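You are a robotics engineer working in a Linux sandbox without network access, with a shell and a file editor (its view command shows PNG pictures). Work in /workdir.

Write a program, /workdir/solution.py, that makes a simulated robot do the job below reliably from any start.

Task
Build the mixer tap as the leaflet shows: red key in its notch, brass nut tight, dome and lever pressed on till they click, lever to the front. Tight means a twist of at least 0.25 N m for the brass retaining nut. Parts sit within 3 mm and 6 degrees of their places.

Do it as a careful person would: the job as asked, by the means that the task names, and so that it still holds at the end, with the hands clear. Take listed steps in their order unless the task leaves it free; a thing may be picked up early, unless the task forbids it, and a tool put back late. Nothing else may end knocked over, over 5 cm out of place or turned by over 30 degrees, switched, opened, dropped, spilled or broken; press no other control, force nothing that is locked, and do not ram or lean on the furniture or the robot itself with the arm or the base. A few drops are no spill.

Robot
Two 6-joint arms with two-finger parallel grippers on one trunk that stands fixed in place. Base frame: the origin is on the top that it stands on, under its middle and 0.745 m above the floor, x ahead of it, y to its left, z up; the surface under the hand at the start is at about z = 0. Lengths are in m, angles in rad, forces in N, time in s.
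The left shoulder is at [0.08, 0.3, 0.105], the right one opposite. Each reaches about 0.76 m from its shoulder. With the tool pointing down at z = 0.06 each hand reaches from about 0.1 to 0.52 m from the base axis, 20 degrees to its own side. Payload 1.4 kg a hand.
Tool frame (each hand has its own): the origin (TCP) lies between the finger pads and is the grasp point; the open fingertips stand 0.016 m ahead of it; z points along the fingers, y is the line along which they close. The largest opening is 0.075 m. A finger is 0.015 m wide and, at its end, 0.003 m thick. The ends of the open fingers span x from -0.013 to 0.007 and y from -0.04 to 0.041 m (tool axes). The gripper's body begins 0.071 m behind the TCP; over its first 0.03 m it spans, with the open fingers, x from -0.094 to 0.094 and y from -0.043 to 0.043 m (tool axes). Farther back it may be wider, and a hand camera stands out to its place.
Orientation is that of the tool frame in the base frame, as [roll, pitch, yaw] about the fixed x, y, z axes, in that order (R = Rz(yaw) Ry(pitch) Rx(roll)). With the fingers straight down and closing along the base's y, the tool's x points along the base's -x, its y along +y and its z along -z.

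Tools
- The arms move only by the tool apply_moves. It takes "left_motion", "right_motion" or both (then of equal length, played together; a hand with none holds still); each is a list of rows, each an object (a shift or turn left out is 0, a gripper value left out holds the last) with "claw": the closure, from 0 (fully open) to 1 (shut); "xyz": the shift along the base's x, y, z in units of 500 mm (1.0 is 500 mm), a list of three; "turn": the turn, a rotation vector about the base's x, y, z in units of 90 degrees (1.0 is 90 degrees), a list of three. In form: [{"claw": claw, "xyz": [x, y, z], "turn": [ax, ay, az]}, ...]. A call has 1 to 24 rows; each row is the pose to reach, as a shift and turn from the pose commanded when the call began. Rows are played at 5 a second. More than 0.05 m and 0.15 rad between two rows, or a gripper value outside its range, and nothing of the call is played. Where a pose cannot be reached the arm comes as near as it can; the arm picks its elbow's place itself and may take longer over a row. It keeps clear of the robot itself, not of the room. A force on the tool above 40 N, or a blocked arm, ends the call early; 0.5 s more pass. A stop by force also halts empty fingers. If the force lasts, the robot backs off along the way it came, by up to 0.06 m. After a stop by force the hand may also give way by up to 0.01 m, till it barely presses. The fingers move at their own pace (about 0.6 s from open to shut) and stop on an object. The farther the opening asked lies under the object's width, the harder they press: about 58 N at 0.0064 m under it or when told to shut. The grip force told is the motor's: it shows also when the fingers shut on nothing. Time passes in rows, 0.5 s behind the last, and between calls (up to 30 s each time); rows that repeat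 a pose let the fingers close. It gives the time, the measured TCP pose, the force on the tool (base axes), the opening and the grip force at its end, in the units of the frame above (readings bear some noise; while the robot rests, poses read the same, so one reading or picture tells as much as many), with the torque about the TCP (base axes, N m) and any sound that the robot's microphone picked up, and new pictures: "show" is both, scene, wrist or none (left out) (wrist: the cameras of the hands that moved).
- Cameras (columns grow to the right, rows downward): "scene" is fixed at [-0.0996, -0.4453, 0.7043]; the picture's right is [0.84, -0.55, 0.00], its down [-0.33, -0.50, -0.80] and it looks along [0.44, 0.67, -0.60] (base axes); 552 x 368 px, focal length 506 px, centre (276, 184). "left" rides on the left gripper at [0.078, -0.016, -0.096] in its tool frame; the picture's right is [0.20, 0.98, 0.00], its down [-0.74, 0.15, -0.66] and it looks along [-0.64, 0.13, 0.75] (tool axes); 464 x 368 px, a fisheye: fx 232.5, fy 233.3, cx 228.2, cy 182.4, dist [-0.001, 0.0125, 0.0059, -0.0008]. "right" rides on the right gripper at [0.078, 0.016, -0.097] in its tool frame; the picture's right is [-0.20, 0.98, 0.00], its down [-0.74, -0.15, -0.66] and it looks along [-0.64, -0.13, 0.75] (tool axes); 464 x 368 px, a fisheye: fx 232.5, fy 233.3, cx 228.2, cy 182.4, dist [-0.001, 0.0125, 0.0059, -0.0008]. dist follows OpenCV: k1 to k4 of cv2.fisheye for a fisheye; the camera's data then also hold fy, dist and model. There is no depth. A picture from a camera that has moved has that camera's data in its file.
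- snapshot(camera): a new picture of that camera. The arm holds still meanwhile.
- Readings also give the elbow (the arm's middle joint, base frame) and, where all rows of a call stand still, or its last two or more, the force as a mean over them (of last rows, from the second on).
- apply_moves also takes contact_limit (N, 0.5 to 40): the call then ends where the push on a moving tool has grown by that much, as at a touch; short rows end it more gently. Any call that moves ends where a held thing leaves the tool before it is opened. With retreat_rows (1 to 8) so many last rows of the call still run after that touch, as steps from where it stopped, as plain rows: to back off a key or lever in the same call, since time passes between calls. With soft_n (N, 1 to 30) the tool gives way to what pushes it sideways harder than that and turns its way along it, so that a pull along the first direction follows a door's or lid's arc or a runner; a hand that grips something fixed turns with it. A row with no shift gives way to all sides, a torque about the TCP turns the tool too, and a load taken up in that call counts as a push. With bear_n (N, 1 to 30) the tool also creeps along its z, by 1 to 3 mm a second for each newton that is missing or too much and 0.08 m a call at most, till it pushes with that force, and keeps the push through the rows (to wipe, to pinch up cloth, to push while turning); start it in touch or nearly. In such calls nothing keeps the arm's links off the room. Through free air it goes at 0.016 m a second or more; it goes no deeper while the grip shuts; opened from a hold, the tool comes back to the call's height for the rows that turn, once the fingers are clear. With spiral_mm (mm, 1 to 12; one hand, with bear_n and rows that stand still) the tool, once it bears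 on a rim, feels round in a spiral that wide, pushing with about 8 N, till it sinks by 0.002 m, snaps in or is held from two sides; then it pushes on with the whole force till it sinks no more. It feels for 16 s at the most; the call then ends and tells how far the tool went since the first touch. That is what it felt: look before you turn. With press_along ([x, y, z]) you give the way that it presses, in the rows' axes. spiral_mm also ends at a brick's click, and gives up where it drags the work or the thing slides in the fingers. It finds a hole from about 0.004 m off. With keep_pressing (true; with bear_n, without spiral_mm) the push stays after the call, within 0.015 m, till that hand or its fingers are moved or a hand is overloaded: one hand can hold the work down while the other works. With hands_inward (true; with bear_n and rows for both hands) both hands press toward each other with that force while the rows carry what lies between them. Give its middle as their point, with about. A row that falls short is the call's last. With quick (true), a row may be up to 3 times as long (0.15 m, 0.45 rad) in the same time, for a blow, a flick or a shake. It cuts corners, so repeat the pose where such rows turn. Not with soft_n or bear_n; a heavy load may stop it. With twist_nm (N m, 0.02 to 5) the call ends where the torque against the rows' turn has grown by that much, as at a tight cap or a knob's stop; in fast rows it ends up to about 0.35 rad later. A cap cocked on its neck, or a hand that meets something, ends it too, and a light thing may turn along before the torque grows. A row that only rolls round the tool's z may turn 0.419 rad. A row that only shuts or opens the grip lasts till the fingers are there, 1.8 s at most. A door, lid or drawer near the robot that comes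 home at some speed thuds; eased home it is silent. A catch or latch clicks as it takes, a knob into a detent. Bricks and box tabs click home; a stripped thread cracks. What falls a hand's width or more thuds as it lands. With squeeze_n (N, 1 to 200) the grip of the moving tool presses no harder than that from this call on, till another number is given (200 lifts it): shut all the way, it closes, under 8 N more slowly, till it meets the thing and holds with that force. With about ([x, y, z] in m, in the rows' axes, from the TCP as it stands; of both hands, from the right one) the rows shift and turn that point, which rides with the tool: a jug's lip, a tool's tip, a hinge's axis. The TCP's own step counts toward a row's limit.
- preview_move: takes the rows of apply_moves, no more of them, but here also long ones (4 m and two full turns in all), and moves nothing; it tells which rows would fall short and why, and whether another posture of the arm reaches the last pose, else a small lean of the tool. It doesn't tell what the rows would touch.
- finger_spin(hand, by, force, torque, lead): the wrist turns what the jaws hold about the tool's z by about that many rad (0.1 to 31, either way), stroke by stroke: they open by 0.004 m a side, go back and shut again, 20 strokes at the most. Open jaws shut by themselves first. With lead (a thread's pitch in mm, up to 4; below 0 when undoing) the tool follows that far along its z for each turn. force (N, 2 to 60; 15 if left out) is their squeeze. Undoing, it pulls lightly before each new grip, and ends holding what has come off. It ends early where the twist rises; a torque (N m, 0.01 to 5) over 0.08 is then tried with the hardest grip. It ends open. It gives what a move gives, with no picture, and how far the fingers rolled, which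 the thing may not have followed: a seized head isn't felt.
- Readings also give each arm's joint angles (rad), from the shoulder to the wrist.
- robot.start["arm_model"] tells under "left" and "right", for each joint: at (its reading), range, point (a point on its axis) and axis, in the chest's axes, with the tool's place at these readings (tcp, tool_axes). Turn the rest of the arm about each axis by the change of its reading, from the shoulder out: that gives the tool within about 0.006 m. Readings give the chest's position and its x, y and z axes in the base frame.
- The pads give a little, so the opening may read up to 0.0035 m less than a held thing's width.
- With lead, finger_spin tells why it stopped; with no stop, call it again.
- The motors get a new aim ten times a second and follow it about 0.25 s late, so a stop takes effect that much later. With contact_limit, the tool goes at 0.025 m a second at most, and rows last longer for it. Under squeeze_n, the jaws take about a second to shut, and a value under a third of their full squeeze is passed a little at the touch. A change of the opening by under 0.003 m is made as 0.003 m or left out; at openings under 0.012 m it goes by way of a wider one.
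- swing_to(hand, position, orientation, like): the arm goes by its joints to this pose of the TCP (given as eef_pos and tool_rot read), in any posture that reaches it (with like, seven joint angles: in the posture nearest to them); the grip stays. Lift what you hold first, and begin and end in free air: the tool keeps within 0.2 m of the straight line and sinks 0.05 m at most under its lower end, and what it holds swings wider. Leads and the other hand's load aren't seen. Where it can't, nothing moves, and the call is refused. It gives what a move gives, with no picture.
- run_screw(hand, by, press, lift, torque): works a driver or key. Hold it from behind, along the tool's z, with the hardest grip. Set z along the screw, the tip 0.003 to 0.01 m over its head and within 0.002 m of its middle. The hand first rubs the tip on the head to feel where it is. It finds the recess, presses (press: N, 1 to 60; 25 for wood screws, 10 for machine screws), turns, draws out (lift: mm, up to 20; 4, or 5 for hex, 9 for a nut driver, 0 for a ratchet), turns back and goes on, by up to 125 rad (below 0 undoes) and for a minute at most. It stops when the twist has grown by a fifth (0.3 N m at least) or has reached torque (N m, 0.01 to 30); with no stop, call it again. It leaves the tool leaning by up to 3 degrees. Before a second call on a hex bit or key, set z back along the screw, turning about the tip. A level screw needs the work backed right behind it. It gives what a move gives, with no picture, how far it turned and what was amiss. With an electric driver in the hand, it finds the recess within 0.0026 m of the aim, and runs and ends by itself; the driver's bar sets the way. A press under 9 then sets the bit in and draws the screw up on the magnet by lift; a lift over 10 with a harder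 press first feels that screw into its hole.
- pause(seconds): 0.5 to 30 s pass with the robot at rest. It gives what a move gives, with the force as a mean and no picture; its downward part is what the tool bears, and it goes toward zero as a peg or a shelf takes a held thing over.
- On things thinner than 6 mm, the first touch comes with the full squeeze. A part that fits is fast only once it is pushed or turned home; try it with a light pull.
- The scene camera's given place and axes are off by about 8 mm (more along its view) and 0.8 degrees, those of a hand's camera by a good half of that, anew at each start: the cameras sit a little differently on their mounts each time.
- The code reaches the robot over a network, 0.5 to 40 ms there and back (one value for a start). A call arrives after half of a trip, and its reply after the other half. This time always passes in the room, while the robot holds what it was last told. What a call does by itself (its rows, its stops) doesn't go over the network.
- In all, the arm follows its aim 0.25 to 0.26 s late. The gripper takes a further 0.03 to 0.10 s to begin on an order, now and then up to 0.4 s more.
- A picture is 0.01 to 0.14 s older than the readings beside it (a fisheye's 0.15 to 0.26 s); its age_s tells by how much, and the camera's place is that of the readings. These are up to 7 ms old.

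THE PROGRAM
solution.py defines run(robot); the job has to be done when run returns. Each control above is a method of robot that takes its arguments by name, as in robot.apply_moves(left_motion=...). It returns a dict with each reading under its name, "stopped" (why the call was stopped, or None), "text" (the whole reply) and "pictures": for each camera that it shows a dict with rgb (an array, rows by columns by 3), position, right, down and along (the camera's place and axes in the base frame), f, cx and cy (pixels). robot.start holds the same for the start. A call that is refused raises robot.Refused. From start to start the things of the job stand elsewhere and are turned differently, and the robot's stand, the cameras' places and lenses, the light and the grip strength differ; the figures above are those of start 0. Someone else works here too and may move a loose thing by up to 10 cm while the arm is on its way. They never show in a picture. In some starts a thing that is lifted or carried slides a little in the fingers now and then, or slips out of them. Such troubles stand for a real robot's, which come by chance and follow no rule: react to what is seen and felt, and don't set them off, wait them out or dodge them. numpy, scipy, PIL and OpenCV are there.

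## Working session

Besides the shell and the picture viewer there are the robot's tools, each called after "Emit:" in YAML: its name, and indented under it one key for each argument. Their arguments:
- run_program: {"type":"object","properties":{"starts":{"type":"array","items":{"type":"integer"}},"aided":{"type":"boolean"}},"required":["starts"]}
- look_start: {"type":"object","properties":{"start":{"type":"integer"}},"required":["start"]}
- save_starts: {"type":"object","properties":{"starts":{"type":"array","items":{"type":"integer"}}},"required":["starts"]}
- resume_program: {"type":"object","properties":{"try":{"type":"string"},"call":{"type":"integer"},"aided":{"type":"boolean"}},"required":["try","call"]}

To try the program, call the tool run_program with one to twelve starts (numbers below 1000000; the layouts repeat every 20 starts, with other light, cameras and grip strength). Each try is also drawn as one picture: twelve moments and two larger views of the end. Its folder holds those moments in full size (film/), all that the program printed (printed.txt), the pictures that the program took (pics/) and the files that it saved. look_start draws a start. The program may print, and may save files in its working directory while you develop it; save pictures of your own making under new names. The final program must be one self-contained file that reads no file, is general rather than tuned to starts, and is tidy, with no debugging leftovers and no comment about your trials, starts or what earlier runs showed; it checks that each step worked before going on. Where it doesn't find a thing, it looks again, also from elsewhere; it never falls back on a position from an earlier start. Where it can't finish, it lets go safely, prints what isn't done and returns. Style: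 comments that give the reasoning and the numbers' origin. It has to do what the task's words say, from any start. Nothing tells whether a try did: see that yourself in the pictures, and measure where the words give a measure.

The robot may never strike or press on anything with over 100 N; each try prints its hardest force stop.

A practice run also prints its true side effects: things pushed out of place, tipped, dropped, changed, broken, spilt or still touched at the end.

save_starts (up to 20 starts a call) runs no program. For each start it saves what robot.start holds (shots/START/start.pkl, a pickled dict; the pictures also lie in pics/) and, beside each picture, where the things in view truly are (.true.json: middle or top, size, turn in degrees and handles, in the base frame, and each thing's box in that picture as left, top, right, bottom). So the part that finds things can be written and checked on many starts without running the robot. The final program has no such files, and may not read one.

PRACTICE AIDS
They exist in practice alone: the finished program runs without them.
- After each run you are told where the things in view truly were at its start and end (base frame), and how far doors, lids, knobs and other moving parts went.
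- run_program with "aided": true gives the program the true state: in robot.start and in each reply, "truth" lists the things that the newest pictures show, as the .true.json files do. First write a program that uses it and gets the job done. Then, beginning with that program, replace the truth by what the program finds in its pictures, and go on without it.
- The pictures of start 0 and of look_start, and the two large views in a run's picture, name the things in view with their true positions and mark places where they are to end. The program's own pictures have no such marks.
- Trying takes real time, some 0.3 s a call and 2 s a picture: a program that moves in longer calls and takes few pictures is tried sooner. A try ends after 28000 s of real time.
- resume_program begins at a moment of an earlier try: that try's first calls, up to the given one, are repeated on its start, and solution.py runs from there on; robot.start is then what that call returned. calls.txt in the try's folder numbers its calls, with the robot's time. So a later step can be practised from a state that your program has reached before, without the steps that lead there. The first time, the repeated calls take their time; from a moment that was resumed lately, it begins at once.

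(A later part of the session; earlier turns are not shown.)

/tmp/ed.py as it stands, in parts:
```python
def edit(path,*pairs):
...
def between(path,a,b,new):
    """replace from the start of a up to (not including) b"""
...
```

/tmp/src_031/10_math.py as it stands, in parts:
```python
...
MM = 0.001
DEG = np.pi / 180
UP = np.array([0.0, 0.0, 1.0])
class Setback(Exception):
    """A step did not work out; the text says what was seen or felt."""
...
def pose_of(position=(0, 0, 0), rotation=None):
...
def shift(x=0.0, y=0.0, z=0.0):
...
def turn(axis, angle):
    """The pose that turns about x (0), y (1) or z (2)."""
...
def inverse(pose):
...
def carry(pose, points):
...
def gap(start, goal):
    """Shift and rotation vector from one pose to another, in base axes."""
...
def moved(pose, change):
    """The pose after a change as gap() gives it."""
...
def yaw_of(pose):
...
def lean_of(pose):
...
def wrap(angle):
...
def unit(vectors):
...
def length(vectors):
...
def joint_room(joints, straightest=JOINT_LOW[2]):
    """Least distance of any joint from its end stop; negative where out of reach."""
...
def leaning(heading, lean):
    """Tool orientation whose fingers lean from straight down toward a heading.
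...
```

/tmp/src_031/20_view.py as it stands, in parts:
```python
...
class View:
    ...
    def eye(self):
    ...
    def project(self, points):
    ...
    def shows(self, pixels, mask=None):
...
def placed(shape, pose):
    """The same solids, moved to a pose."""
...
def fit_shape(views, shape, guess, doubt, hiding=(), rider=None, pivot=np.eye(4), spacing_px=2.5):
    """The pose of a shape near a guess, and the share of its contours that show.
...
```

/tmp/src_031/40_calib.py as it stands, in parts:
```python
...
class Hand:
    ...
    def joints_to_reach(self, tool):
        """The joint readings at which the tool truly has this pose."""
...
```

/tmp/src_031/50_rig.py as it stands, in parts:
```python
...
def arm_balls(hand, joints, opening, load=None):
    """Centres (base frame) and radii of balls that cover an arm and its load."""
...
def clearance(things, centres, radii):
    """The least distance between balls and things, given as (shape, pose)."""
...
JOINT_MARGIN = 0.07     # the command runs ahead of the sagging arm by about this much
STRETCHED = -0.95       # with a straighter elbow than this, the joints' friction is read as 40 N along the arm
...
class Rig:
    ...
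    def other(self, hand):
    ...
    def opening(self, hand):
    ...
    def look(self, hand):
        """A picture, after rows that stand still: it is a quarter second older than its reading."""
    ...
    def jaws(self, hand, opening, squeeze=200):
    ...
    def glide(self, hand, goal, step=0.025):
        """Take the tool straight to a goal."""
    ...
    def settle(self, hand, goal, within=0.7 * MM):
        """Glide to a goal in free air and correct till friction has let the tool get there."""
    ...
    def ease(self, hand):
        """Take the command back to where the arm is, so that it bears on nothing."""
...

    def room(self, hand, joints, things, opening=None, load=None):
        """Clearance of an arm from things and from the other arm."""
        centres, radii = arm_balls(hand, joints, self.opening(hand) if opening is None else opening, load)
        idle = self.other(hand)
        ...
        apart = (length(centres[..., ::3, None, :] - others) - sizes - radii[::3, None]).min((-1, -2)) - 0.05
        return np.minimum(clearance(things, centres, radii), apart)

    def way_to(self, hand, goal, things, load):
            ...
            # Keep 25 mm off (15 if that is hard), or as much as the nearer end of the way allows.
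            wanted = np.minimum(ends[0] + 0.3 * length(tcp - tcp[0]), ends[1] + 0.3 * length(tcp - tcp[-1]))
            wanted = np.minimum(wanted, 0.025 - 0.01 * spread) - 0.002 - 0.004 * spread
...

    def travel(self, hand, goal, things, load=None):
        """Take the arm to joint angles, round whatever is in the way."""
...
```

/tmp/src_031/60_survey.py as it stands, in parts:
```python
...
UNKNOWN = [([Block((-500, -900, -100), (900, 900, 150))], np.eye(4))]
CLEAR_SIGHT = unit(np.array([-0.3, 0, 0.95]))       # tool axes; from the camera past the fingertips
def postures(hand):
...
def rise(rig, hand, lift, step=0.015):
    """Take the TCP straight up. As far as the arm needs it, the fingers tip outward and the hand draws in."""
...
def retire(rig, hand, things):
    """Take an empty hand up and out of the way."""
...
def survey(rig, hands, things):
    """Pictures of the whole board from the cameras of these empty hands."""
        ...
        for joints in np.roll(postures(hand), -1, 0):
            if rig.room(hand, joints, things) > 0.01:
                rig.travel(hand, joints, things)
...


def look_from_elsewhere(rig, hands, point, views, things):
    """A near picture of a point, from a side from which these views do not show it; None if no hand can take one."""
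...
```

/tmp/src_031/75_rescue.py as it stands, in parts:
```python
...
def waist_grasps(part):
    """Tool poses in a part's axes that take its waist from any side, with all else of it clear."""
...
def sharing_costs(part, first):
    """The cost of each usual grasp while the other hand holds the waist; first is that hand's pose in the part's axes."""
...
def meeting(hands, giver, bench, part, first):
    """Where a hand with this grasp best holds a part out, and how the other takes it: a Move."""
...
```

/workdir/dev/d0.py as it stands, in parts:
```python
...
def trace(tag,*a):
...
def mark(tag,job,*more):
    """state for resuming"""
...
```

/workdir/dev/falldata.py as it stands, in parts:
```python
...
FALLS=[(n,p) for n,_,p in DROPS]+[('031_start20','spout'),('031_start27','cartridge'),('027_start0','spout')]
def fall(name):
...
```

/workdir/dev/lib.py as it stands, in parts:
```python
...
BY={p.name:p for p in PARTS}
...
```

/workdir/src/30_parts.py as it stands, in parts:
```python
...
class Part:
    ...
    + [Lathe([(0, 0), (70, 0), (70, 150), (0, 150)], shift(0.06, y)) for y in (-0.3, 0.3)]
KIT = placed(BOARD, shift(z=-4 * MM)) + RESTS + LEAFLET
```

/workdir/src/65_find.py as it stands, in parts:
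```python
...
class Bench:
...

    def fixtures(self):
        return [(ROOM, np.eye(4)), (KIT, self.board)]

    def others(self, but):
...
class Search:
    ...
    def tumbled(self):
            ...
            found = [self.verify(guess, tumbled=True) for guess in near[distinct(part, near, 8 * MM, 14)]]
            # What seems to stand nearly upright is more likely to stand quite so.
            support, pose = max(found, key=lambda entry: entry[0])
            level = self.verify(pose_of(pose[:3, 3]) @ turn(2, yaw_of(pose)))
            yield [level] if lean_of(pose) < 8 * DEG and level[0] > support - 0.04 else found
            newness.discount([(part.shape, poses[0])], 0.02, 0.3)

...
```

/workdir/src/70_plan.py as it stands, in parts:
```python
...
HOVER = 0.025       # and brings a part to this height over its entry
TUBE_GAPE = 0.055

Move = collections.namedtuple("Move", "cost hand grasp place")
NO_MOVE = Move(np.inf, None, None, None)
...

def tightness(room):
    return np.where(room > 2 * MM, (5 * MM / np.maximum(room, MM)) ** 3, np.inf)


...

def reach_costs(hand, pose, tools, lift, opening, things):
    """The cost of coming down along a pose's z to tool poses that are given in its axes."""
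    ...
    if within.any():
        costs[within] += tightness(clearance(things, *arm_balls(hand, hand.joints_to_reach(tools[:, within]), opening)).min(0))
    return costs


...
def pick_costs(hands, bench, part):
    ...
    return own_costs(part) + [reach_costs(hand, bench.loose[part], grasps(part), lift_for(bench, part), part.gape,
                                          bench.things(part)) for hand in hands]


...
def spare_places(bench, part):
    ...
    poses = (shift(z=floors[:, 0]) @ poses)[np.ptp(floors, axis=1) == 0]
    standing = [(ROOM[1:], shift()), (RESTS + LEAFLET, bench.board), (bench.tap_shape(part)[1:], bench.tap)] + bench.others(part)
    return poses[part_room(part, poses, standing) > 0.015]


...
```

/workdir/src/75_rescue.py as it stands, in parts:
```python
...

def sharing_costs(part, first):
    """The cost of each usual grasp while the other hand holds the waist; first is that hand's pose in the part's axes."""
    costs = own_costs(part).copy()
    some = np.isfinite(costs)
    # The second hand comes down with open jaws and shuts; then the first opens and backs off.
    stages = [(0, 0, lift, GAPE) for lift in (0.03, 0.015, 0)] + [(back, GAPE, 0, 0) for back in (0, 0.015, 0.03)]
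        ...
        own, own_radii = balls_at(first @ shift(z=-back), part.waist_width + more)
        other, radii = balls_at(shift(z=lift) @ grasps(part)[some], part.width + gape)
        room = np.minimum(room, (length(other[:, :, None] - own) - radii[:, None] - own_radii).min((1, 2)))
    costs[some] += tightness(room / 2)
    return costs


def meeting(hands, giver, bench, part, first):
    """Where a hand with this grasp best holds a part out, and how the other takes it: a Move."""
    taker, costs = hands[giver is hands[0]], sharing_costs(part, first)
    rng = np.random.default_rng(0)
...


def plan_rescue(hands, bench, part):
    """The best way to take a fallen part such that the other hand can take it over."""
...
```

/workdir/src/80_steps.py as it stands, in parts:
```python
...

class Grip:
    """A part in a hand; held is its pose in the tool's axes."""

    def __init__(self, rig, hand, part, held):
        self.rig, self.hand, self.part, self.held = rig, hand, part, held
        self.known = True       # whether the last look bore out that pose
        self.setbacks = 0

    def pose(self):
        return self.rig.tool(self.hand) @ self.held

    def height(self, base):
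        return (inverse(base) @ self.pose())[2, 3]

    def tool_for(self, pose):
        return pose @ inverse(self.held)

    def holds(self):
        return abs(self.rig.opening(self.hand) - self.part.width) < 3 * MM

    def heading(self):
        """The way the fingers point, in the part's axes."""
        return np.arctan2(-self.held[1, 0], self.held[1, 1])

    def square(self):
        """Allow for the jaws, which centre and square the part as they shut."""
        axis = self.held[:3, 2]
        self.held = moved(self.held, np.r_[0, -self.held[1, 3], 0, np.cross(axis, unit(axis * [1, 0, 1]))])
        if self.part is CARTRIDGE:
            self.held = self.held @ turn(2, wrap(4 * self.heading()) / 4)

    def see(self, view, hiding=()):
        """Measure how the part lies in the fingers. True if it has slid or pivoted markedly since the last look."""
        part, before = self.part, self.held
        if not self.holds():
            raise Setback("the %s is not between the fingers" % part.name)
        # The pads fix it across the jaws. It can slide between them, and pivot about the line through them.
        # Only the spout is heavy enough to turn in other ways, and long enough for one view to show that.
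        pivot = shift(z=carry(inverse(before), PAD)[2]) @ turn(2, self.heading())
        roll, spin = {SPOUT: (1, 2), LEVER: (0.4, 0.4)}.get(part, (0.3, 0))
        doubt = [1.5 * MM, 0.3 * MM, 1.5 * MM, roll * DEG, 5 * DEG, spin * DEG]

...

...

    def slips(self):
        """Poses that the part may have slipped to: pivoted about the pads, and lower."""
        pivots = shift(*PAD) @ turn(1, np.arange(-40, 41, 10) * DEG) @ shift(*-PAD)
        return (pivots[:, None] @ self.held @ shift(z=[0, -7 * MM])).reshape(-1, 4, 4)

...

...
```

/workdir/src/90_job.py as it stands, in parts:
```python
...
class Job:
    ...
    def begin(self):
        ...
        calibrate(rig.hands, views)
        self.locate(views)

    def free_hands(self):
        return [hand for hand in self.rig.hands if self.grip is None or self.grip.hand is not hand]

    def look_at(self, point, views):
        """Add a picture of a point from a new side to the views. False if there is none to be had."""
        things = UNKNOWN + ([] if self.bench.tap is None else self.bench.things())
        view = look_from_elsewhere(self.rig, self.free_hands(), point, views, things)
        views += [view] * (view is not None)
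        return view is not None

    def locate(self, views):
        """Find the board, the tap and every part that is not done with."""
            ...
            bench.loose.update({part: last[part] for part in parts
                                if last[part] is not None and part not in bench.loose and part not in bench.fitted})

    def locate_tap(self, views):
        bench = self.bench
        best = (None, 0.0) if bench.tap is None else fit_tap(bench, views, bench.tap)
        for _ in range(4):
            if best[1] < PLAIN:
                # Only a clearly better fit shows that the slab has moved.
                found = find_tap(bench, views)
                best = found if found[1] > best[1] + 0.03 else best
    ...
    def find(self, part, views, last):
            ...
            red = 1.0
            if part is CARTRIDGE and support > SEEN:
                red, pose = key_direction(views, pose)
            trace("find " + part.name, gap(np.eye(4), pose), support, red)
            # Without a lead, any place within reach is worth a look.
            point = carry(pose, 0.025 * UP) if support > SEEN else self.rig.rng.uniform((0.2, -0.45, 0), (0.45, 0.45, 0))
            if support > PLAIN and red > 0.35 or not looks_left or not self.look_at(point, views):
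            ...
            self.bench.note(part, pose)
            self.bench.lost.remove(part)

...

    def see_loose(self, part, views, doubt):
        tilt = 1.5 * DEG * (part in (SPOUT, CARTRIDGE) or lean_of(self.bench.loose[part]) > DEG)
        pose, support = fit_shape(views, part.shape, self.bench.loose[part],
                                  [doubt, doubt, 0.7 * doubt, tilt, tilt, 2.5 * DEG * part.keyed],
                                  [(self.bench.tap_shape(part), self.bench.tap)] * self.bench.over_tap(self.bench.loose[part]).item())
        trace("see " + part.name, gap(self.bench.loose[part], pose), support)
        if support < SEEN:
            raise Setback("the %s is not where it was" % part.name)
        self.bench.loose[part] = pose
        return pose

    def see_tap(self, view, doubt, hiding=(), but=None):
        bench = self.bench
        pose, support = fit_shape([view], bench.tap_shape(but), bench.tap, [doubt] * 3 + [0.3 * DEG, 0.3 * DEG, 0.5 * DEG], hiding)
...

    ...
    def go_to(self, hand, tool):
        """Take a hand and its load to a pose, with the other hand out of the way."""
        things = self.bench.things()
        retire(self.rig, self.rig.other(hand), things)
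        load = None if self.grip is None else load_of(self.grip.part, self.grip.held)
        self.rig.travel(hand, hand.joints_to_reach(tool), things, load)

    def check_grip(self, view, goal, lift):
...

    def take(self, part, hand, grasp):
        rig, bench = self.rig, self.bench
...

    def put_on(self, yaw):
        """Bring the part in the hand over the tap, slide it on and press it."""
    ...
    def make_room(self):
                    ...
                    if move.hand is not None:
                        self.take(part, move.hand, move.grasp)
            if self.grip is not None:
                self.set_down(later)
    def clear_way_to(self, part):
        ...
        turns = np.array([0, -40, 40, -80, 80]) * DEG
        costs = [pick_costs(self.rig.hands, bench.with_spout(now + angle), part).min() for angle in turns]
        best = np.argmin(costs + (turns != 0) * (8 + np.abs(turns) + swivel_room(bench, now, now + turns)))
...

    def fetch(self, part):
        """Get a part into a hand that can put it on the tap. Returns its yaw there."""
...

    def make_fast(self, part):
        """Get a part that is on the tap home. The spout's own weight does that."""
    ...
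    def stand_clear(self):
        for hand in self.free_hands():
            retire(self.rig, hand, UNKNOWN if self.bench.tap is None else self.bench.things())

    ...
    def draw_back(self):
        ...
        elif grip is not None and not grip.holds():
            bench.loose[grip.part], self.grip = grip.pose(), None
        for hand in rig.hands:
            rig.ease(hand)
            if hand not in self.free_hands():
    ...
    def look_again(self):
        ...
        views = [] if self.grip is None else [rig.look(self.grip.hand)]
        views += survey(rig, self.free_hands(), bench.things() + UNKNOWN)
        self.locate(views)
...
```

```bash
cd /workdir; cat > /tmp/e.py <<'E'
exec(open('/workdir/dev/ed.py').read())
edit('65_find.py','''            # What seems to stand nearly upright is more likely to stand quite so.
            support, pose = max(found, key=lambda entry: entry[0])
            level = self.verify(pose_of(pose[:3, 3]) @ turn(2, yaw_of(pose)))
            yield [level] if lean_of(pose) < 8 * DEG and level[0] > support - 0.04 else found
''','''            # Flat parts look much the same upside down, and what stands nearly upright is likely to stand quite so.
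            pose = max(found, key=lambda entry: entry[0])[1]
            found += [self.verify(pose @ part.middle @ turn(1, angle) @ inverse(part.middle), tumbled=True) for angle in (0, np.pi)]
            support, pose = max(found, key=lambda entry: entry[0])
            level = self.verify(pose_of(pose[:3, 3]) @ turn(2, yaw_of(pose)))
            yield [level] if lean_of(pose) < 6 * DEG and level[0] > support - 0.04 else found
''')
between('60_survey.py','def look_from_elsewhere(',None,'''def look_from_elsewhere(rig, hands, point, views, things, within):
    """A picture of a point from within a distance, and from a side from which these views do not show it.

    None if no hand can take one.
    """
    known = np.array([unit(view.eye - point) for view in views
                      if view.shows(view.project(point)) and length(view.eye - point) < within] + [-UP])
    best = (-np.inf, None, None)
    for hand in hands:
        heading, lean, roll, distance = rig.rng.uniform((-np.pi, 0, -0.6, 0.17), (np.pi, 1.2, 0.6, within), (2000, 4)).T
        turned = leaning(heading, lean) @ turn(0, roll)
        sight = carry(turned, CLEAR_SIGHT)
        joints = hand.joints_to_reach(pose_of(point - distance[:, None] * sight - carry(turned, hand.mount[:3, 3])) @ turned)
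        # A turn of 30 degrees from every known side is worth going 0.1 m farther off.
        worth = np.minimum(np.arccos((-sight @ known.T).max(1)), 1) - 5 * distance
        some = np.flatnonzero(joint_room(joints, STRETCHED) > JOINT_MARGIN + 0.03)
        if len(some):
            some = some[rig.room(hand, joints[some], things).min(-1) > 0.025]
        if len(some) and worth[some].max() > best[0]:
            best = (worth[some].max(), hand, joints[some[worth[some].argmax()]])
    _, hand, joints = best
    if hand is not None:
        rig.travel(hand, joints, things)
        view = rig.look(hand)
        retire(rig, hand, things)
        return view
''')
edit('60_survey.py','rig.room(hand, joints, things) > 0.01','rig.room(hand, joints, things).min() > 0.01')
edit('50_rig.py','''"""Clearance of an arm from things and from the other arm."""''','''"""The clearances of an arm from things and from the other arm."""''',
'return np.minimum(clearance(things, centres, radii), apart)','return np.stack([clearance(things, centres, radii), apart], -1)',
'wanted = np.minimum(ends[0] + 0.3 * length(tcp - tcp[0]), ends[1] + 0.3 * length(tcp - tcp[-1]))',
'wanted = np.min([room + 0.3 * length(tcp - end)[:, None] for room, end in zip(ends, tcp[[0, -1]])], 0)',
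'''    def room(self, hand, joints, things, opening=None, load=None):''','''    def room(self, hand, joints, things, load=None):''',
'self.opening(hand) if opening is None else opening, load)','self.opening(hand), load)')
between('75_rescue.py','def plan_rescue(',None,'''def waist_costs(hands, bench, part):
    """For each hand and waist grasp, the cost of taking a loose part as it lies."""
    level = pose_of(bench.loose[part][:3, 3])
    tools = inverse(level) @ bench.loose[part] @ waist_grasps(part)
    # The camera sees best at the usual lean, and the jaws should close level.
    awkward = (length(tools[:, 2, :3] - leaning(0, 16 * DEG)[2, :3]) / 0.3) ** 2
    return awkward + [reach_costs(hand, level, tools, lift_for(bench, part), part.waist_width + GAPE, bench.things()) for hand in hands]


def has_fallen(hands, bench, part):
    return lean_of(bench.loose[part]) > FALLEN or np.isinf(pick_costs(hands, bench, part).min())


def access_cost(hands, bench, part):
    """The least cost of getting hold of a loose part in any way."""
    return 10 + waist_costs(hands, bench, part).min() if has_fallen(hands, bench, part) else pick_costs(hands, bench, part).min()


def plan_rescue(hands, bench, part):
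    """The best way to take a fallen part such that the other hand can take it over."""
    picks = [Move(cost, hand, tool, None) for hand, tools, costs in best_few(hands, waist_grasps(part), waist_costs(hands, bench, part))
             for tool, cost in zip(tools, costs)]
    best = NO_MOVE
    for pick in sorted(picks, key=lambda pick: pick.cost):
        if pick.cost < best.cost - 4:
            total = pick.cost + meeting(hands, pick.hand, bench, part, pick.grasp).cost
            best = pick._replace(cost=total) if total < best.cost else best
    if best.hand is None:
        raise Setback("no hand can get at the %s where it lies" % part.name)
    return best
''')
between('80_steps.py','class Grip:','    def slips(self):','''class Grip:
    """A part in a hand, by its usual place or by its waist; held is its pose in the tool's axes."""

    def __init__(self, rig, hand, part, held, by_waist=False):
        self.rig, self.hand, self.part, self.held, self.by_waist = rig, hand, part, held, by_waist
        self.axis, self.width = (part.waist, part.waist_width) if by_waist else (shift(), part.width)
        self.known = True       # whether the last look bore out that pose
        self.setbacks = 0
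        self.origin = None      # the tool's pose when the jaws shut

    def pose(self):
        return self.rig.tool(self.hand) @ self.held

    def height(self, base):
        return (inverse(base) @ self.pose())[2, 3]

    def tool_for(self, pose):
        return pose @ inverse(self.held)

    def raised(self, pose, height):
        """The tool's pose at a height over its grip on the part in this pose."""
        return self.tool_for(shift(z=height) @ pose if self.by_waist else pose @ shift(z=height))

    def holds(self):
        # The cartridge's stem is 13 mm across its corners.
        return -3 * MM < self.rig.opening(self.hand) - self.width < (4.5 if self.part is CARTRIDGE else 3) * MM

    def heading(self):
        """The way the fingers point about the axis of the place that they hold."""
        own = self.held @ self.axis
        return np.arctan2(-own[1, 0], own[1, 1])

    def square(self):
        """Allow for the jaws, which centre and square the part as they shut."""
        own = self.held @ self.axis
        self.held = moved(own, np.r_[0, -own[1, 3], 0, np.cross(own[:3, 2], unit(own[:3, 2] * [1, 0, 1]))]) @ inverse(self.axis)
        if self.part is CARTRIDGE and not self.by_waist:
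            self.held = self.held @ turn(2, wrap(4 * self.heading()) / 4)

    def see(self, view, hiding=()):
        """Measure how the part lies in the fingers. True if it has slid or pivoted markedly since the last look."""
        part, before = self.part, self.held
        if not self.holds():
            raise Setback("the %s is not between the fingers" % part.name)
        # The pads fix it across the jaws. It can slide between them, and pivot about the line through them.
        # Only the spout is heavy enough to turn in other ways, and long enough for one view to show that.
        pivot = self.axis @ shift(z=carry(inverse(before @ self.axis), PAD)[2]) @ turn(2, self.heading())
        roll, spin = {SPOUT: (1, 2), LEVER: (0.4, 0.4)}.get(part, (0.3, 0))
        doubt = [1.5 * MM, 0.3 * MM, 1.5 * MM, roll * DEG, 5 * DEG, spin * DEG * (1 + self.by_waist)]

        def fit(guess):
            return fit_shape([view], part.shape, guess, doubt, hiding, lambda view: view.tool, pivot)

        held, support = fit(before)
        if support < 0.5:
            # Among so many guesses one fits by chance, so it must fit clearly better to be believed.
            slipped = max(map(fit, self.slips()), key=support_of)
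            held, support = slipped if slipped[1] > max(support + 0.12, PLAIN + 0.03) else (held, support)
        trace("held", gap(before @ pivot, held @ pivot), support)
        self.known = support > SEEN
        if not self.known:
            raise Setback("the %s has slipped in the fingers" % part.name)
        self.held, change = held, gap(before @ pivot, held @ pivot)
        return length(change[:3]) > 3 * MM or length(change[3:]) > 3.5 * DEG

''')
edit('80_steps.py','''        return (pivots[:, None] @ self.held @ shift(z=[0, -7 * MM])).reshape(-1, 4, 4)''',
'''        lower = pose_of(np.outer([0, -7 * MM], self.rig.tool(self.hand)[2, :3]))
        return (lower @ pivots[:, None] @ self.held).reshape(-1, 4, 4)''')
edit('90_job.py','''        self.locate(views)

    def free_hands(self):
        return [hand for hand in self.rig.hands if self.grip is None or self.grip.hand is not hand]
''','''        self.locate(views)
        self.bench.first_views, self.bench.first_places = views, self.bench.others(None)

    def free_hands(self):
        return [hand for hand in self.rig.hands if self.grip is None or self.grip.hand is not hand]

    def obstacles(self):
        """What a free hand has to keep clear of."""
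        if self.bench.tap is None:
            return UNKNOWN
        return self.bench.things() + ([] if self.grip is None else [(self.grip.part.shape, self.grip.pose())])
''')
between('90_job.py','    def look_at(','    def locate(','''    def look_at(self, point, views, closely=False):
        """Add a picture of a point from a new side to the views. False if there is none to be had."""
        things, within = (self.obstacles(), 0.25) if closely else (self.obstacles() + UNKNOWN, 0.42)
        view = look_from_elsewhere(self.rig, self.free_hands(), point, views, things, within)
        views += [view] * (view is not None)
        return view is not None

''')
edit('90_job.py','''                                if last[part] is not None and part not in bench.loose and part not in bench.fitted})
''','''                                if last[part] is not None and part not in bench.loose and part not in bench.fitted})
        # Which way up a dropped part lies shows only from close by.
        for part in parts:
            if part in bench.dropped - bench.lost and part in bench.loose:
                pose = bench.loose[part]
                for _ in range(3):
                    self.look_at((pose @ part.middle)[:3, 3], views, closely=True)
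                self.find(part, views, pose if bench.over_tap(pose) else None)
''','''            if part is CARTRIDGE and support > SEEN:
                red, pose = key_direction(views, pose)
''','''            if part is CARTRIDGE and support > SEEN:
                red, pose = key_direction(views, pose)
                # A fallen one may lie on its key, which does not matter till it stands again.
                red += lean_of(pose) > FALLEN
''','''            point = carry(pose, 0.025 * UP) if''','''            point = (pose @ part.middle)[:3, 3] if''',
'''            self.bench.lost.remove(part)''','''            self.bench.lost.discard(part)''')
between('90_job.py','    def see_loose(','    def see_tap(','''    def see_loose(self, part, views, doubt):
        bench, guess, pivot = self.bench, self.bench.loose[part], shift()
        tilt = 1.5 * DEG * (part in (SPOUT, CARTRIDGE) or lean_of(guess) > DEG)
        doubts = [doubt, doubt, 0.7 * doubt, tilt, tilt, 2.5 * DEG * part.keyed]
        if part in bench.dropped and lean_of(guess) > DEG:
            doubts, pivot = part.tumbled_doubt(doubt, 3 * DEG), part.middle
        pose, support = fit_shape(views, part.shape, guess, doubts, [(bench.tap_shape(part), bench.tap)], pivot=pivot)
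        trace("see " + part.name, gap(guess, pose), support)
        if support < SEEN:
            raise Setback("the %s is not where it was" % part.name)
        bench.loose[part] = pose

''')
edit('90_job.py','''        things = self.bench.things()
        retire(self.rig, self.rig.other(hand), things)
        load = None if self.grip is None else load_of(self.grip.part, self.grip.held)
        self.rig.travel(hand, hand.joints_to_reach(tool), things, load)
''','''        retire(self.rig, self.rig.other(hand), self.obstacles())
        load = None if self.grip is None else load_of(self.grip.part, self.grip.held)
        self.rig.travel(hand, hand.joints_to_reach(tool), self.bench.things(), load)
''')
between('90_job.py','    def take(self','    def put_on(','''    def close_on(self, grip):
        """Bring the open jaws down on a loose part, as it shows on the way, and shut them. Returns its pose."""
        rig, loose, hand, part = self.rig, self.bench.loose, grip.hand, grip.part
        views = []
        for doubt, height in ((4 * MM, 0.4 * LIFT), (2 * MM, 0), (1.5 * MM, 0)):
            views.append(rig.look(hand))
            self.see_loose(part, views[-2:], doubt)
            rig.settle(hand, grip.raised(loose[part], height), within=1.2 * MM)
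        grip.origin = rig.tool(hand)
        grip.held = inverse(grip.origin) @ loose[part]
        rig.jaws(hand, 0)
        if not grip.holds():
            raise Setback("the jaws shut to %.0f mm on the %s" % (rig.opening(hand) / MM, part.name))
        grip.square()
        self.grip = grip
        return loose.pop(part)

    def take(self, part, move, by_waist=False):
        rig, bench, hand = self.rig, self.bench, move.hand
        grip, lift = Grip(rig, hand, part, inverse(move.grasp), by_waist), lift_for(bench, part)
        if by_waist:
            bench.dropped.add(part)
        rig.jaws(hand, grip.width + GAPE)
        self.go_to(hand, grip.raised(bench.loose[part], LIFT))
        pose = self.close_on(grip)
        if not by_waist:
            bench.dropped.discard(part)
        rig.glide(hand, grip.raised(pose, lift), step=0.008 if bench.over_tap(pose) else 0.025)
        grip.see(rig.look(hand))

    def hand_over(self):
        """Hold a part out by its waist, and let the other hand take it by its usual place."""
        rig, bench, first = self.rig, self.bench, self.grip
        part = first.part
        move = meeting(rig.hands, first.hand, bench, part, inverse(first.held))
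        trace("meet", move.cost)
        if move.hand is None:
            return
        self.go_to(first.hand, first.tool_for(move.place))
        if first.see(rig.look(first.hand)) and np.isinf(sharing_costs(part, inverse(first.held), move.grasp[None])[0]):
            raise Setback("the %s has slipped too far in the fingers" % part.name)
        second = Grip(rig, move.hand, part, inverse(move.grasp))
        ready = second.raised(first.pose(), LIFT)
        rig.jaws(second.hand, part.gape)
        rig.travel(second.hand, second.hand.joints_to_reach(ready), self.obstacles())
        bench.loose[part] = first.pose()
        try:
            self.close_on(second)
        finally:
            # Whichever hand is not to keep it opens and backs off.
            bench.loose.pop(part, None)
            empty, back = (second, ready) if self.grip is first else (first, rig.tool(first.hand) @ shift(z=-LIFT))
            rig.jaws(empty.hand, empty.width + GAPE)
            rig.glide(empty.hand, back, step=0.012)
            rig.travel(empty.hand, postures(empty.hand)[0], self.obstacles())
        second.see(rig.look(second.hand))

    def let_go(self, rise_by):
        """Open the jaws and draw the hand straight off."""
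        grip, self.grip = self.grip, None
        self.rig.jaws(grip.hand, grip.width + GAPE)
        rise(self.rig, grip.hand, rise_by)

    def set_down(self, later=None):
        """Put the part in the hand on the spare place that suits its next move, on the bench as it will be later.

        One that is held by its waist goes back to where it lay.
        """
        rig, bench, grip = self.rig, self.bench, self.grip
        if grip.by_waist:
            self.go_to(grip.hand, shift(z=LIFT) @ grip.origin)
            rig.glide(grip.hand, shift(z=2 * MM) @ grip.origin, step=0.008)
            bench.loose[grip.part] = grip.pose()
        else:
            place = relay(rig.hands, later or bench, grip.part, [(grip.hand, inverse(grip.held)[None], np.zeros(1))]).place
            if place is None:
                raise Setback("there is no place to put the %s down" % grip.part.name)
            self.go_to(grip.hand, grip.raised(place, LIFT))
            if grip.known:
                self.check_grip(rig.look(grip.hand), place, LIFT)
            rig.settle(grip.hand, grip.raised(place, 0.01), within=1.5 * MM)
            grip.lower(place, -0.012)
            rig.ease(grip.hand)
            bench.loose[grip.part] = grip.centred(place)
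        if not grip.known:
            bench.dropped.add(grip.part)
        self.let_go(LIFT)

''')
edit('75_rescue.py','''def sharing_costs(part, first):
    """The cost of each usual grasp while the other hand holds the waist; first is that hand's pose in the part's axes."""
    costs = own_costs(part).copy()
    some = np.isfinite(costs)
''','''def sharing_costs(part, first, tools):
    """The cost of usual grasps while the other hand holds the waist; first is that hand's pose in the part's axes."""
''','''@ grasps(part)[some], part.width + gape)''','''@ tools, part.width + gape)''','''    costs[some] += tightness(room / 2)
    return costs
''','''    return tightness(room / 2)
''','''taker, costs = hands[giver is hands[0]], sharing_costs(part, first)''','''taker, costs = hands[giver is hands[0]], own_costs(part) + sharing_costs(part, first, grasps(part))''')
edit('90_job.py','self.take(part, move.hand, move.grasp)\n            if self.grip is not None:','self.take(part, move)\n            if self.grip is not None:',
'costs = [pick_costs(self.rig.hands, bench.with_spout(now + angle), part).min() for angle in turns]','costs = [access_cost(self.rig.hands, bench.with_spout(now + angle), part) for angle in turns]')
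between('90_job.py','    def fetch(self','    def make_fast(','''    def pick_up(self, part, detour):
        """Take a loose part. True if that is with the grasp that is to put it on the tap."""
        hands, bench = self.rig.hands, self.bench
        if part in bench.lost:
            raise Setback("the %s cannot be made out" % part.name)
        if part is not SPOUT:
            self.clear_way_to(part)
        fallen = has_fallen(hands, bench, part)
        move = plan_rescue(hands, bench, part) if fallen else plan(hands, bench, part, detour)
        trace("plan", part.name, move.hand.side, move.cost, np.degrees(np.arccos(-move.grasp[2, 2])), move.place is None, fallen)
        self.take(part, move, by_waist=fallen)
        return move.place is None

    def fetch(self, part):
        """Get a part into a hand that can put it on the tap. Returns its yaw there."""
        bench = self.bench
        for detour in (4, 8, 30, 30, 30):
            direct = self.grip is not None or self.pick_up(part, detour)
            # After two setbacks with one grip, a fresh one is taken.
            sound = self.grip.known and self.grip.setbacks < 2
            if sound and self.grip.by_waist:
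                mark("waist", self)
                self.hand_over()
            elif sound and direct and part not in bench.dropped:
                costs, yaws = fitting_costs(self.grip.hand, bench, part, turn(2, COMPASS) @ inverse(self.grip.held))
                if np.isfinite(costs[0]):
                    return yaws[0]
            self.set_down()
            if part in bench.dropped:
                self.look_again()
        raise Setback("no hand can bring the %s to the tap" % part.name)

''')
edit('90_job.py','''retire(self.rig, hand, UNKNOWN if self.bench.tap is None else self.bench.things())''','''retire(self.rig, hand, self.obstacles())''',
'''            bench.loose[grip.part], self.grip = grip.pose(), None
''','''            bench.loose[grip.part], self.grip = grip.pose(), None
            bench.dropped.add(grip.part)
''','survey(rig, self.free_hands(), bench.things() + UNKNOWN)','survey(rig, self.free_hands(), self.obstacles() + UNKNOWN)')
E
python3 /tmp/e.py; cat > dev/tresc.py <<'E'
exec(open('/workdir/dev/lib.py').read()); exec(open('/workdir/dev/falldata.py').read())
P={**pickle.load(open('/workdir/dev/cache/fallen0.pkl','rb')),**pickle.load(open('/workdir/dev/cache/fallen1.pkl','rb'))}
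for name,pn in sorted(FALLS,key=lambda d:d[1])[int(sys.argv[1])::2]:
    if name not in P or lean_of(P[name])<5*DEG: continue
    hands,bench,views,before,old,t=fall(name); part=BY[pn]; hands=[hands['left'],hands['right']]; bench.loose[part]=P[name]
    t0=time.time(); f=has_fallen(hands,bench,part)
    try:
        m=plan_rescue(hands,bench,part) if f else plan(hands,bench,part,4); r='%s %.1f'%(m.hand.side,m.cost)
        if f: r+=' lean %.0f pick %.1f'%(np.degrees(np.arccos(-(P[name]@m.grasp)[2,2])),m.cost-meeting(hands,m.hand,bench,part,m.grasp).cost)
    except Setback as e: r=str(e)+' min %.1f'%waist_costs(hands,bench,part).min()
    print('%-9s %-16s lean %3d at %s fallen %d %s (%.0f s)'%(pn,name,np.degrees(lean_of(P[name])),t['centre'],f,r,time.time()-t0),flush=True)
E
export OMP_NUM_THREADS=1; python3 dev/tresc.py 0 > /tmp/o0 2>&1 & python3 dev/tresc.py 1 > /tmp/o1 2>&1; wait; cat /tmp/o0 /tmp/o1 | sort
```

```text
cartridge 029_start0_88    lean  69 at [0.319, 0.026, 0.035] fallen 1 left 1.9 lean 18 pick 1.2 (0 s)
cartridge 029_start10_76   lean  88 at [0.394, -0.293, 0.025] fallen 1 right 0.9 lean 17 pick 0.7 (0 s)
cartridge 029_start13_80   lean  89 at [0.516, 0.002, 0.025] fallen 1 right 11.1 lean 14 pick 10.3 (0 s)
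cartridge 029_start14_89   lean  87 at [0.495, -0.008, 0.026] fallen 1 right 3.5 lean 22 pick 3.1 (0 s)
cartridge 029_start15_78   lean  93 at [0.536, -0.124, 0.017] fallen 1 no hand can get at the cartridge where it lies min inf (0 s)
cartridge 029_start16_78   lean  89 at [0.455, 0.125, 0.025] fallen 1 left 8.9 lean 26 pick 8.5 (0 s)
cartridge 029_start17_77   lean  93 at [0.298, -0.275, 0.025] fallen 1 no hand can get at the cartridge where it lies min inf (0 s)
cartridge 029_start4_76    lean  87 at [0.467, -0.434, 0.028] fallen 1 right 1.3 lean 17 pick 1.0 (0 s)
cartridge 031_start27      lean  85 at [0.491, -0.036, 0.028] fallen 1 right 13.0 lean 39 pick 12.7 (0 s)
dome      029_start10_135  lean 172 at [0.371, -0.163, 0.025] fallen 1 right 4.7 lean 20 pick 0.8 (0 s)
dome      029_start13_181  lean 172 at [0.259, -0.11, 0.023] fallen 1 right 3.3 lean 17 pick 0.5 (0 s)
dome      029_start14_186  lean 179 at [0.359, -0.105, 0.023] fallen 1 right 4.4 lean 15 pick 0.7 (0 s)
dome      029_start15_172  lean  63 at [0.054, -0.052, 0.022] fallen 1 right 9.0 lean 41 pick 6.6 (1 s)
dome      029_start16_171  lean 158 at [0.476, 0.01, 0.027] fallen 1 no hand can get at the dome where it lies min inf (0 s)
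dome      029_start17_167  lean  10 at [0.486, -0.331, 0.015] fallen 1 no hand can get at the dome where it lies min inf (0 s)
lever     029_start0_138   lean 175 at [0.358, 0.199, 0.053] fallen 1 left 6.1 lean 11 pick 2.9 (1 s)
lever     029_start13_128  lean 176 at [0.282, 0.096, 0.053] fallen 1 left 4.6 lean 11 pick 0.8 (2 s)
lever     029_start14_138  lean  21 at [0.219, -0.087, 0.015] fallen 0 left 2.0 (0 s)
lever     029_start16_125  lean  17 at [0.27, 0.038, 0.018] fallen 1 no hand can get at the lever where it lies min inf (0 s)
lever     029_start4_122   lean 161 at [0.279, -0.429, 0.025] fallen 1 right 5.0 lean 14 pick 0.7 (1 s)
nut       029_start10_183  lean  29 at [0.366, -0.093, 0.05] fallen 0 right 1.2 (0 s)
nut       029_start16_222  lean 174 at [0.412, 0.101, 0.016] fallen 1 left 5.9 lean 18 pick 2.4 (1 s)
spout     027_start0       lean  91 at [0.36, 0.395, 0.054] fallen 1 left 1.7 lean 18 pick 0.9 (1 s)
spout     029_start10_229  lean  22 at [0.382, 0.239, 0.038] fallen 0 left 5.3 (0 s)
spout     029_start13_275  lean  89 at [0.303, 0.238, 0.045] fallen 1 left 4.0 lean 24 pick 2.9 (1 s)
spout     029_start14_273  lean  89 at [0.4, 0.168, 0.054] fallen 1 left 6.3 lean 11 pick 2.6 (2 s)
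spout     029_start15_264  lean  15 at [0.294, 0.295, 0.038] fallen 0 left 1.2 (0 s)
spout     029_start16_274  lean  89 at [0.334, 0.417, 0.036] fallen 1 left 5.7 lean 6 pick 1.1 (1 s)
spout     029_start17_254  lean  18 at [0.439, 0.067, 0.034] fallen 0 right 2.9 (0 s)
spout     029_start2_262   lean  17 at [0.428, 0.213, 0.036] fallen 0 left 0.6 (0 s)
spout     029_start4_262   lean  92 at [0.421, 0.029, 0.029] fallen 1 right 4.1 lean 20 pick 2.3 (1 s)
spout     029_start7_271   lean  90 at [0.293, 0.044, 0.057] fallen 1 left 1.7 lean 21 pick 0.7 (0 s)
spout     031_start20      lean  92 at [0.471, 0.358, 0.028] fallen 1 left 4.8 lean 1 pick 4.1 (2 s)
```

```bash
cd /workdir; cat > /tmp/l.py <<'E'
exec(open('/workdir/dev/lib.py').read()); exec(open('/workdir/dev/falldata.py').read())
P={**pickle.load(open('/workdir/dev/cache/fallen0.pkl','rb')),**pickle.load(open('/workdir/dev/cache/fallen1.pkl','rb'))}
for name in ['029_start15_78','029_start17_77','029_start16_171','029_start17_167','029_start16_125','031_start27','029_start13_80']:
    pn=dict(FALLS)[name]; hands,bench,views,before,old,t=fall(name); part=BY[pn]; pose=P[name]
    if name=='029_start17_167': pose=shift(*t['centre'])@turn(0,np.pi)@inverse(part.middle)
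    bench.loose[part]=pose; print(name,pn,'board x %.3f'%bench.board[0,3],'part x',t['centre'],'part room',[round(float(clearance([th],carry(pose,part.skin),0))*1000) for th in bench.things(part)])
    for h in hands.values():
        tools=shift(z=np.linspace(0,LIFT,4))[:,None]@pose@waist_grasps(part); s=strain(h,tools[0],tools[-1]); ok=np.isfinite(s)
        if not ok.any(): print('  ',h.side,'no reach'); continue
        for gape in(GAPE,0.008):
            c=np.array([clearance([th],*arm_balls(h,h.joints_to_reach(tools[:,ok]),part.waist_width+gape)).min(0) for th in bench.things()]); k=c.min(0).argmax()
            print('  ',h.side,ok.sum(),'gape',gape,'best',(c[:,k]*1000).round(),'lean',np.degrees(np.arccos(-tools[0,ok][k,2,2])).round(),'strain %.1f'%s[ok][k])
E
OMP_NUM_THREADS=1 python3 /tmp/l.py
```

```text
029_start15_78 cartridge board x 0.337 part x [0.536, -0.124, 0.017] part room [1, -49, 183, 444, 96, 177, 159]
   left 116 gape 0.019 best [-21. -30.  -1. 194.  14.  57.  16.  -6.] lean 74.0 strain 4.4
   left 116 gape 0.008 best [-21. -29.  -1. 194.  14.  57.  16. -11.] lean 74.0 strain 4.4
   right 116 gape 0.019 best [ -8. -30. 162. 393.  -2.  57.  66.  -7.] lean 61.0 strain 2.3
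   right 116 gape 0.008 best [ -3. -29. 162. 393.  -2.  57.  66. -11.] lean 61.0 strain 2.3
029_start17_77 cartridge board x 0.310 part x [0.298, -0.275, 0.025] part room [15, 6, 7, 406, 124, 96, 22]
   left 101 gape 0.019 best [ -7. -11. -14. 237. 130. 104.  19.  -8.] lean 64.0 strain 6.2
   left 101 gape 0.008 best [ 10.   1. -13. 229. 130.  91.   4.  -7.] lean 57.0 strain 6.6
   right 68 gape 0.019 best [ 11.   2.   1. 397.  75.  59.  17.   2.] lean 32.0 strain 1.0
   right 68 gape 0.008 best [ 20.  10.   1. 401.  89.  43.   6.   1.] lean 41.0 strain 1.1
029_start16_171 dome board x 0.307 part x [0.476, 0.01, 0.027] part room [12, -26, 89, 340, 86]
   left 138 gape 0.019 best [ 20.  -7.  35. 264.  47.   5.] lean 43.0 strain 2.1
   left 138 gape 0.008 best [ 21.  -7.  35. 264.  47.   1.] lean 43.0 strain 2.1
   right 104 gape 0.019 best [ 20.  -7.  35. 277.  47.   5.] lean 43.0 strain 2.8
   right 104 gape 0.008 best [ 21.  -7.  35. 277.  47.   1.] lean 43.0 strain 2.8
029_start17_167 dome board x 0.310 part x [0.486, -0.331, 0.015] part room [4, -40, 86, 462, 92]
   left 1 gape 0.019 best [-70. -47. -43. 100.  75.   7.] lean 95.0 strain 10.4
   left 1 gape 0.008 best [-70. -43. -43. 100.  81.   1.] lean 95.0 strain 10.4
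   right 149 gape 0.019 best [ 19. -18.  42. 432.  37.   7.] lean 45.0 strain 0.7
   right 149 gape 0.008 best [ 19. -18.  47. 437.  37.   1.] lean 45.0 strain 0.7
029_start16_125 lever board x 0.307 part x [0.27, 0.038, 0.018] part room [17, 8, 1, 259, 108, 111]
   left 86 gape 0.019 best [ 15.   6.  -0. 208.  92.  64.   1.] lean 17.0 strain 0.5
   left 86 gape 0.008 best [ 17.   8.  -2. 215.  86.  72.  -3.] lean 15.0 strain 0.5
   right 89 gape 0.019 best [ 15.   6.  -0. 208.  92.  64.   1.] lean 17.0 strain 1.0
   right 89 gape 0.008 best [ 17.   8.  -3. 234.  73.  67.  -3.] lean 15.0 strain 0.7
031_start27 cartridge board x 0.357 part x [0.491, -0.036, 0.028] part room [12, 3, 36, 35, 123, 75]
   left 87 gape 0.019 best [ 22.  13. -16.  25.  28.   3.   7.] lean 40.0 strain 3.0
   left 87 gape 0.008 best [ 22.  13. -16.  29.  28.   3.   1.] lean 40.0 strain 3.0
   right 70 gape 0.019 best [11.  2.  9. 11. 19. 29.  3.] lean 39.0 strain 1.7
   right 70 gape 0.008 best [14.  5.  9. 15. 19. 29. -1.] lean 39.0 strain 1.7
029_start13_80 cartridge board x 0.361 part x [0.516, 0.002, 0.025] part room [13, -19, 46, 418, 140, 179, 126]
   left 76 gape 0.019 best [  1.  -8.  -2. 330.  30.  56.  24.  -7.] lean 61.0 strain 5.5
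   left 76 gape 0.008 best [  6.  -3.  -2. 330.  30.  56.  24. -11.] lean 61.0 strain 5.5
   right 124 gape 0.019 best [ 18.   3.  21. 355. 111. 138.  78.   7.] lean 14.0 strain 4.8
   right 124 gape 0.008 best [ 19.   8.   3. 342. 119. 136.  77.   1.] lean 20.0 strain 2.9
```

```bash
cd /workdir; grep -n "KIT\|LEAFLET" src/*.py; cat > /tmp/e.py <<'E'
exec(open('/workdir/dev/ed.py').read())
edit('70_plan.py','''def tightness(room):
    return np.where(room > 2 * MM, (5 * MM / np.maximum(room, MM)) ** 3, np.inf)
''','''def tightness(room, least=2 * MM):
    return np.where(room > least, (5 * MM / np.maximum(room, 2 * MM)) ** 3 + np.maximum(2 * MM - room, 0) / (0.1 * MM), np.inf)
''','def reach_costs(hand, pose, tools, lift, opening, things):','def reach_costs(hand, pose, tools, lift, opening, things, least=2 * MM):',
'''        costs[within] += tightness(clearance(things, *arm_balls(hand, hand.joints_to_reach(tools[:, within]), opening)).min(0))
''','''        costs[within] += tightness(clearance(things, *arm_balls(hand, hand.joints_to_reach(tools[:, within]), opening)).min(0), least)
''','''                                          bench.things(part)) for hand in hands]''','''                                          bench.things(part), BRUSHING) for hand in hands]''',
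'''TUBE_GAPE = 0.055
''','''TUBE_GAPE = 0.055
BRUSHING = -3 * MM  # the balls are thicker than the fingers: a part that lies close by something can still be had
''')
edit('75_rescue.py','''    return awkward + [reach_costs(hand, level, tools, lift_for(bench, part), part.waist_width + GAPE, bench.things()) for hand in hands]
''','''    return awkward + [reach_costs(hand, level, tools, lift_for(bench, part), part.waist_width + GAPE, bench.things(), BRUSHING)
                      for hand in hands]
''')
edit('30_parts.py','KIT = placed(BOARD, shift(z=-4 * MM)) + RESTS + LEAFLET','KIT = placed(BOARD, shift(z=-4 * MM)) + RESTS')
edit('65_find.py','''    def fixtures(self):
        return [(ROOM, np.eye(4)), (KIT, self.board)]
''','''    def leaflet(self):
        """The leaflet counts as standing right behind the board, unless a part has rolled farther than that."""
        depths = [clearance([(LEAFLET, self.board)], carry(pose, part.skin), 0) for part, pose in self.loose.items()]
        return LEAFLET, self.board @ shift(-1.1 * min(depths + [0]))

    def fixtures(self):
        return [(ROOM, np.eye(4)), (KIT, self.board), self.leaflet()]
''')
edit('70_plan.py','(RESTS + LEAFLET, bench.board)','(RESTS + LEAFLET, bench.board)')
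E
python3 /tmp/e.py; export OMP_NUM_THREADS=1; python3 dev/tresc.py 0 > /tmp/o0 2>&1 & python3 dev/tresc.py 1 > /tmp/o1 2>&1; wait; cat /tmp/o0 /tmp/o1 | sort | grep -v spout
```

```text
src/30_parts.py:101:LEAFLET = [Block((0, -600, -50), (300, 600, 340), shift(162 * MM) @ turn(1, 25 * DEG))]
src/30_parts.py:106:KIT = placed(BOARD, shift(z=-4 * MM)) + RESTS + LEAFLET
src/65_find.py:25:        return [(ROOM, np.eye(4)), (KIT, self.board)]
src/65_find.py:267:        busy[clearance([(ROOM, shift()), (LEAFLET, bench.board)], grid[..., None, :], 0.005) < 0] = -1
src/70_plan.py:137:    standing = [(ROOM[1:], shift()), (RESTS + LEAFLET, bench.board), (bench.tap_shape(part)[1:], bench.tap)] + bench.others(part)
cartridge 029_start0_88    lean  69 at [0.319, 0.026, 0.035] fallen 1 left 1.9 lean 18 pick 1.2 (2 s)
cartridge 029_start10_76   lean  88 at [0.394, -0.293, 0.025] fallen 1 right 0.9 lean 17 pick 0.7 (0 s)
cartridge 029_start13_80   lean  89 at [0.516, 0.002, 0.025] fallen 1 right 8.0 lean 14 pick 7.3 (1 s)
cartridge 029_start14_89   lean  87 at [0.495, -0.008, 0.026] fallen 1 right 3.5 lean 22 pick 3.1 (0 s)
cartridge 029_start15_78   lean  93 at [0.536, -0.124, 0.017] fallen 1 right 17.5 lean 41 pick 17.0 (0 s)
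cartridge 029_start16_78   lean  89 at [0.455, 0.125, 0.025] fallen 1 left 2.9 lean 26 pick 2.5 (0 s)
cartridge 029_start17_77   lean  93 at [0.298, -0.275, 0.025] fallen 1 right 30.8 lean 32 pick 30.2 (0 s)
cartridge 029_start4_76    lean  87 at [0.467, -0.434, 0.028] fallen 1 right 1.3 lean 17 pick 1.0 (0 s)
cartridge 031_start27      lean  85 at [0.491, -0.036, 0.028] fallen 1 right 13.0 lean 39 pick 12.7 (0 s)
dome      029_start10_135  lean 172 at [0.371, -0.163, 0.025] fallen 1 right 4.7 lean 20 pick 0.8 (0 s)
dome      029_start13_181  lean 172 at [0.259, -0.11, 0.023] fallen 1 right 3.3 lean 17 pick 0.5 (0 s)
dome      029_start14_186  lean 179 at [0.359, -0.105, 0.023] fallen 1 right 4.4 lean 15 pick 0.7 (0 s)
dome      029_start15_172  lean  63 at [0.054, -0.052, 0.022] fallen 1 right 9.0 lean 41 pick 6.6 (1 s)
dome      029_start16_171  lean 158 at [0.476, 0.01, 0.027] fallen 1 left 7.1 lean 26 pick 2.8 (0 s)
dome      029_start17_167  lean  10 at [0.486, -0.331, 0.015] fallen 0 right 1.3 (0 s)
lever     029_start0_138   lean 175 at [0.358, 0.199, 0.053] fallen 1 left 6.1 lean 11 pick 2.9 (1 s)
lever     029_start13_128  lean 176 at [0.282, 0.096, 0.053] fallen 1 left 4.6 lean 11 pick 0.8 (2 s)
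lever     029_start14_138  lean  21 at [0.219, -0.087, 0.015] fallen 0 left 2.0 (0 s)
lever     029_start16_125  lean  17 at [0.27, 0.038, 0.018] fallen 1 no hand can get at the lever where it lies min 38.3 (1 s)
lever     029_start4_122   lean 161 at [0.279, -0.429, 0.025] fallen 1 right 5.0 lean 14 pick 0.7 (1 s)
nut       029_start10_183  lean  29 at [0.366, -0.093, 0.05] fallen 0 right 1.2 (0 s)
nut       029_start16_222  lean 174 at [0.412, 0.101, 0.016] fallen 1 left 5.9 lean 18 pick 2.4 (1 s)
```

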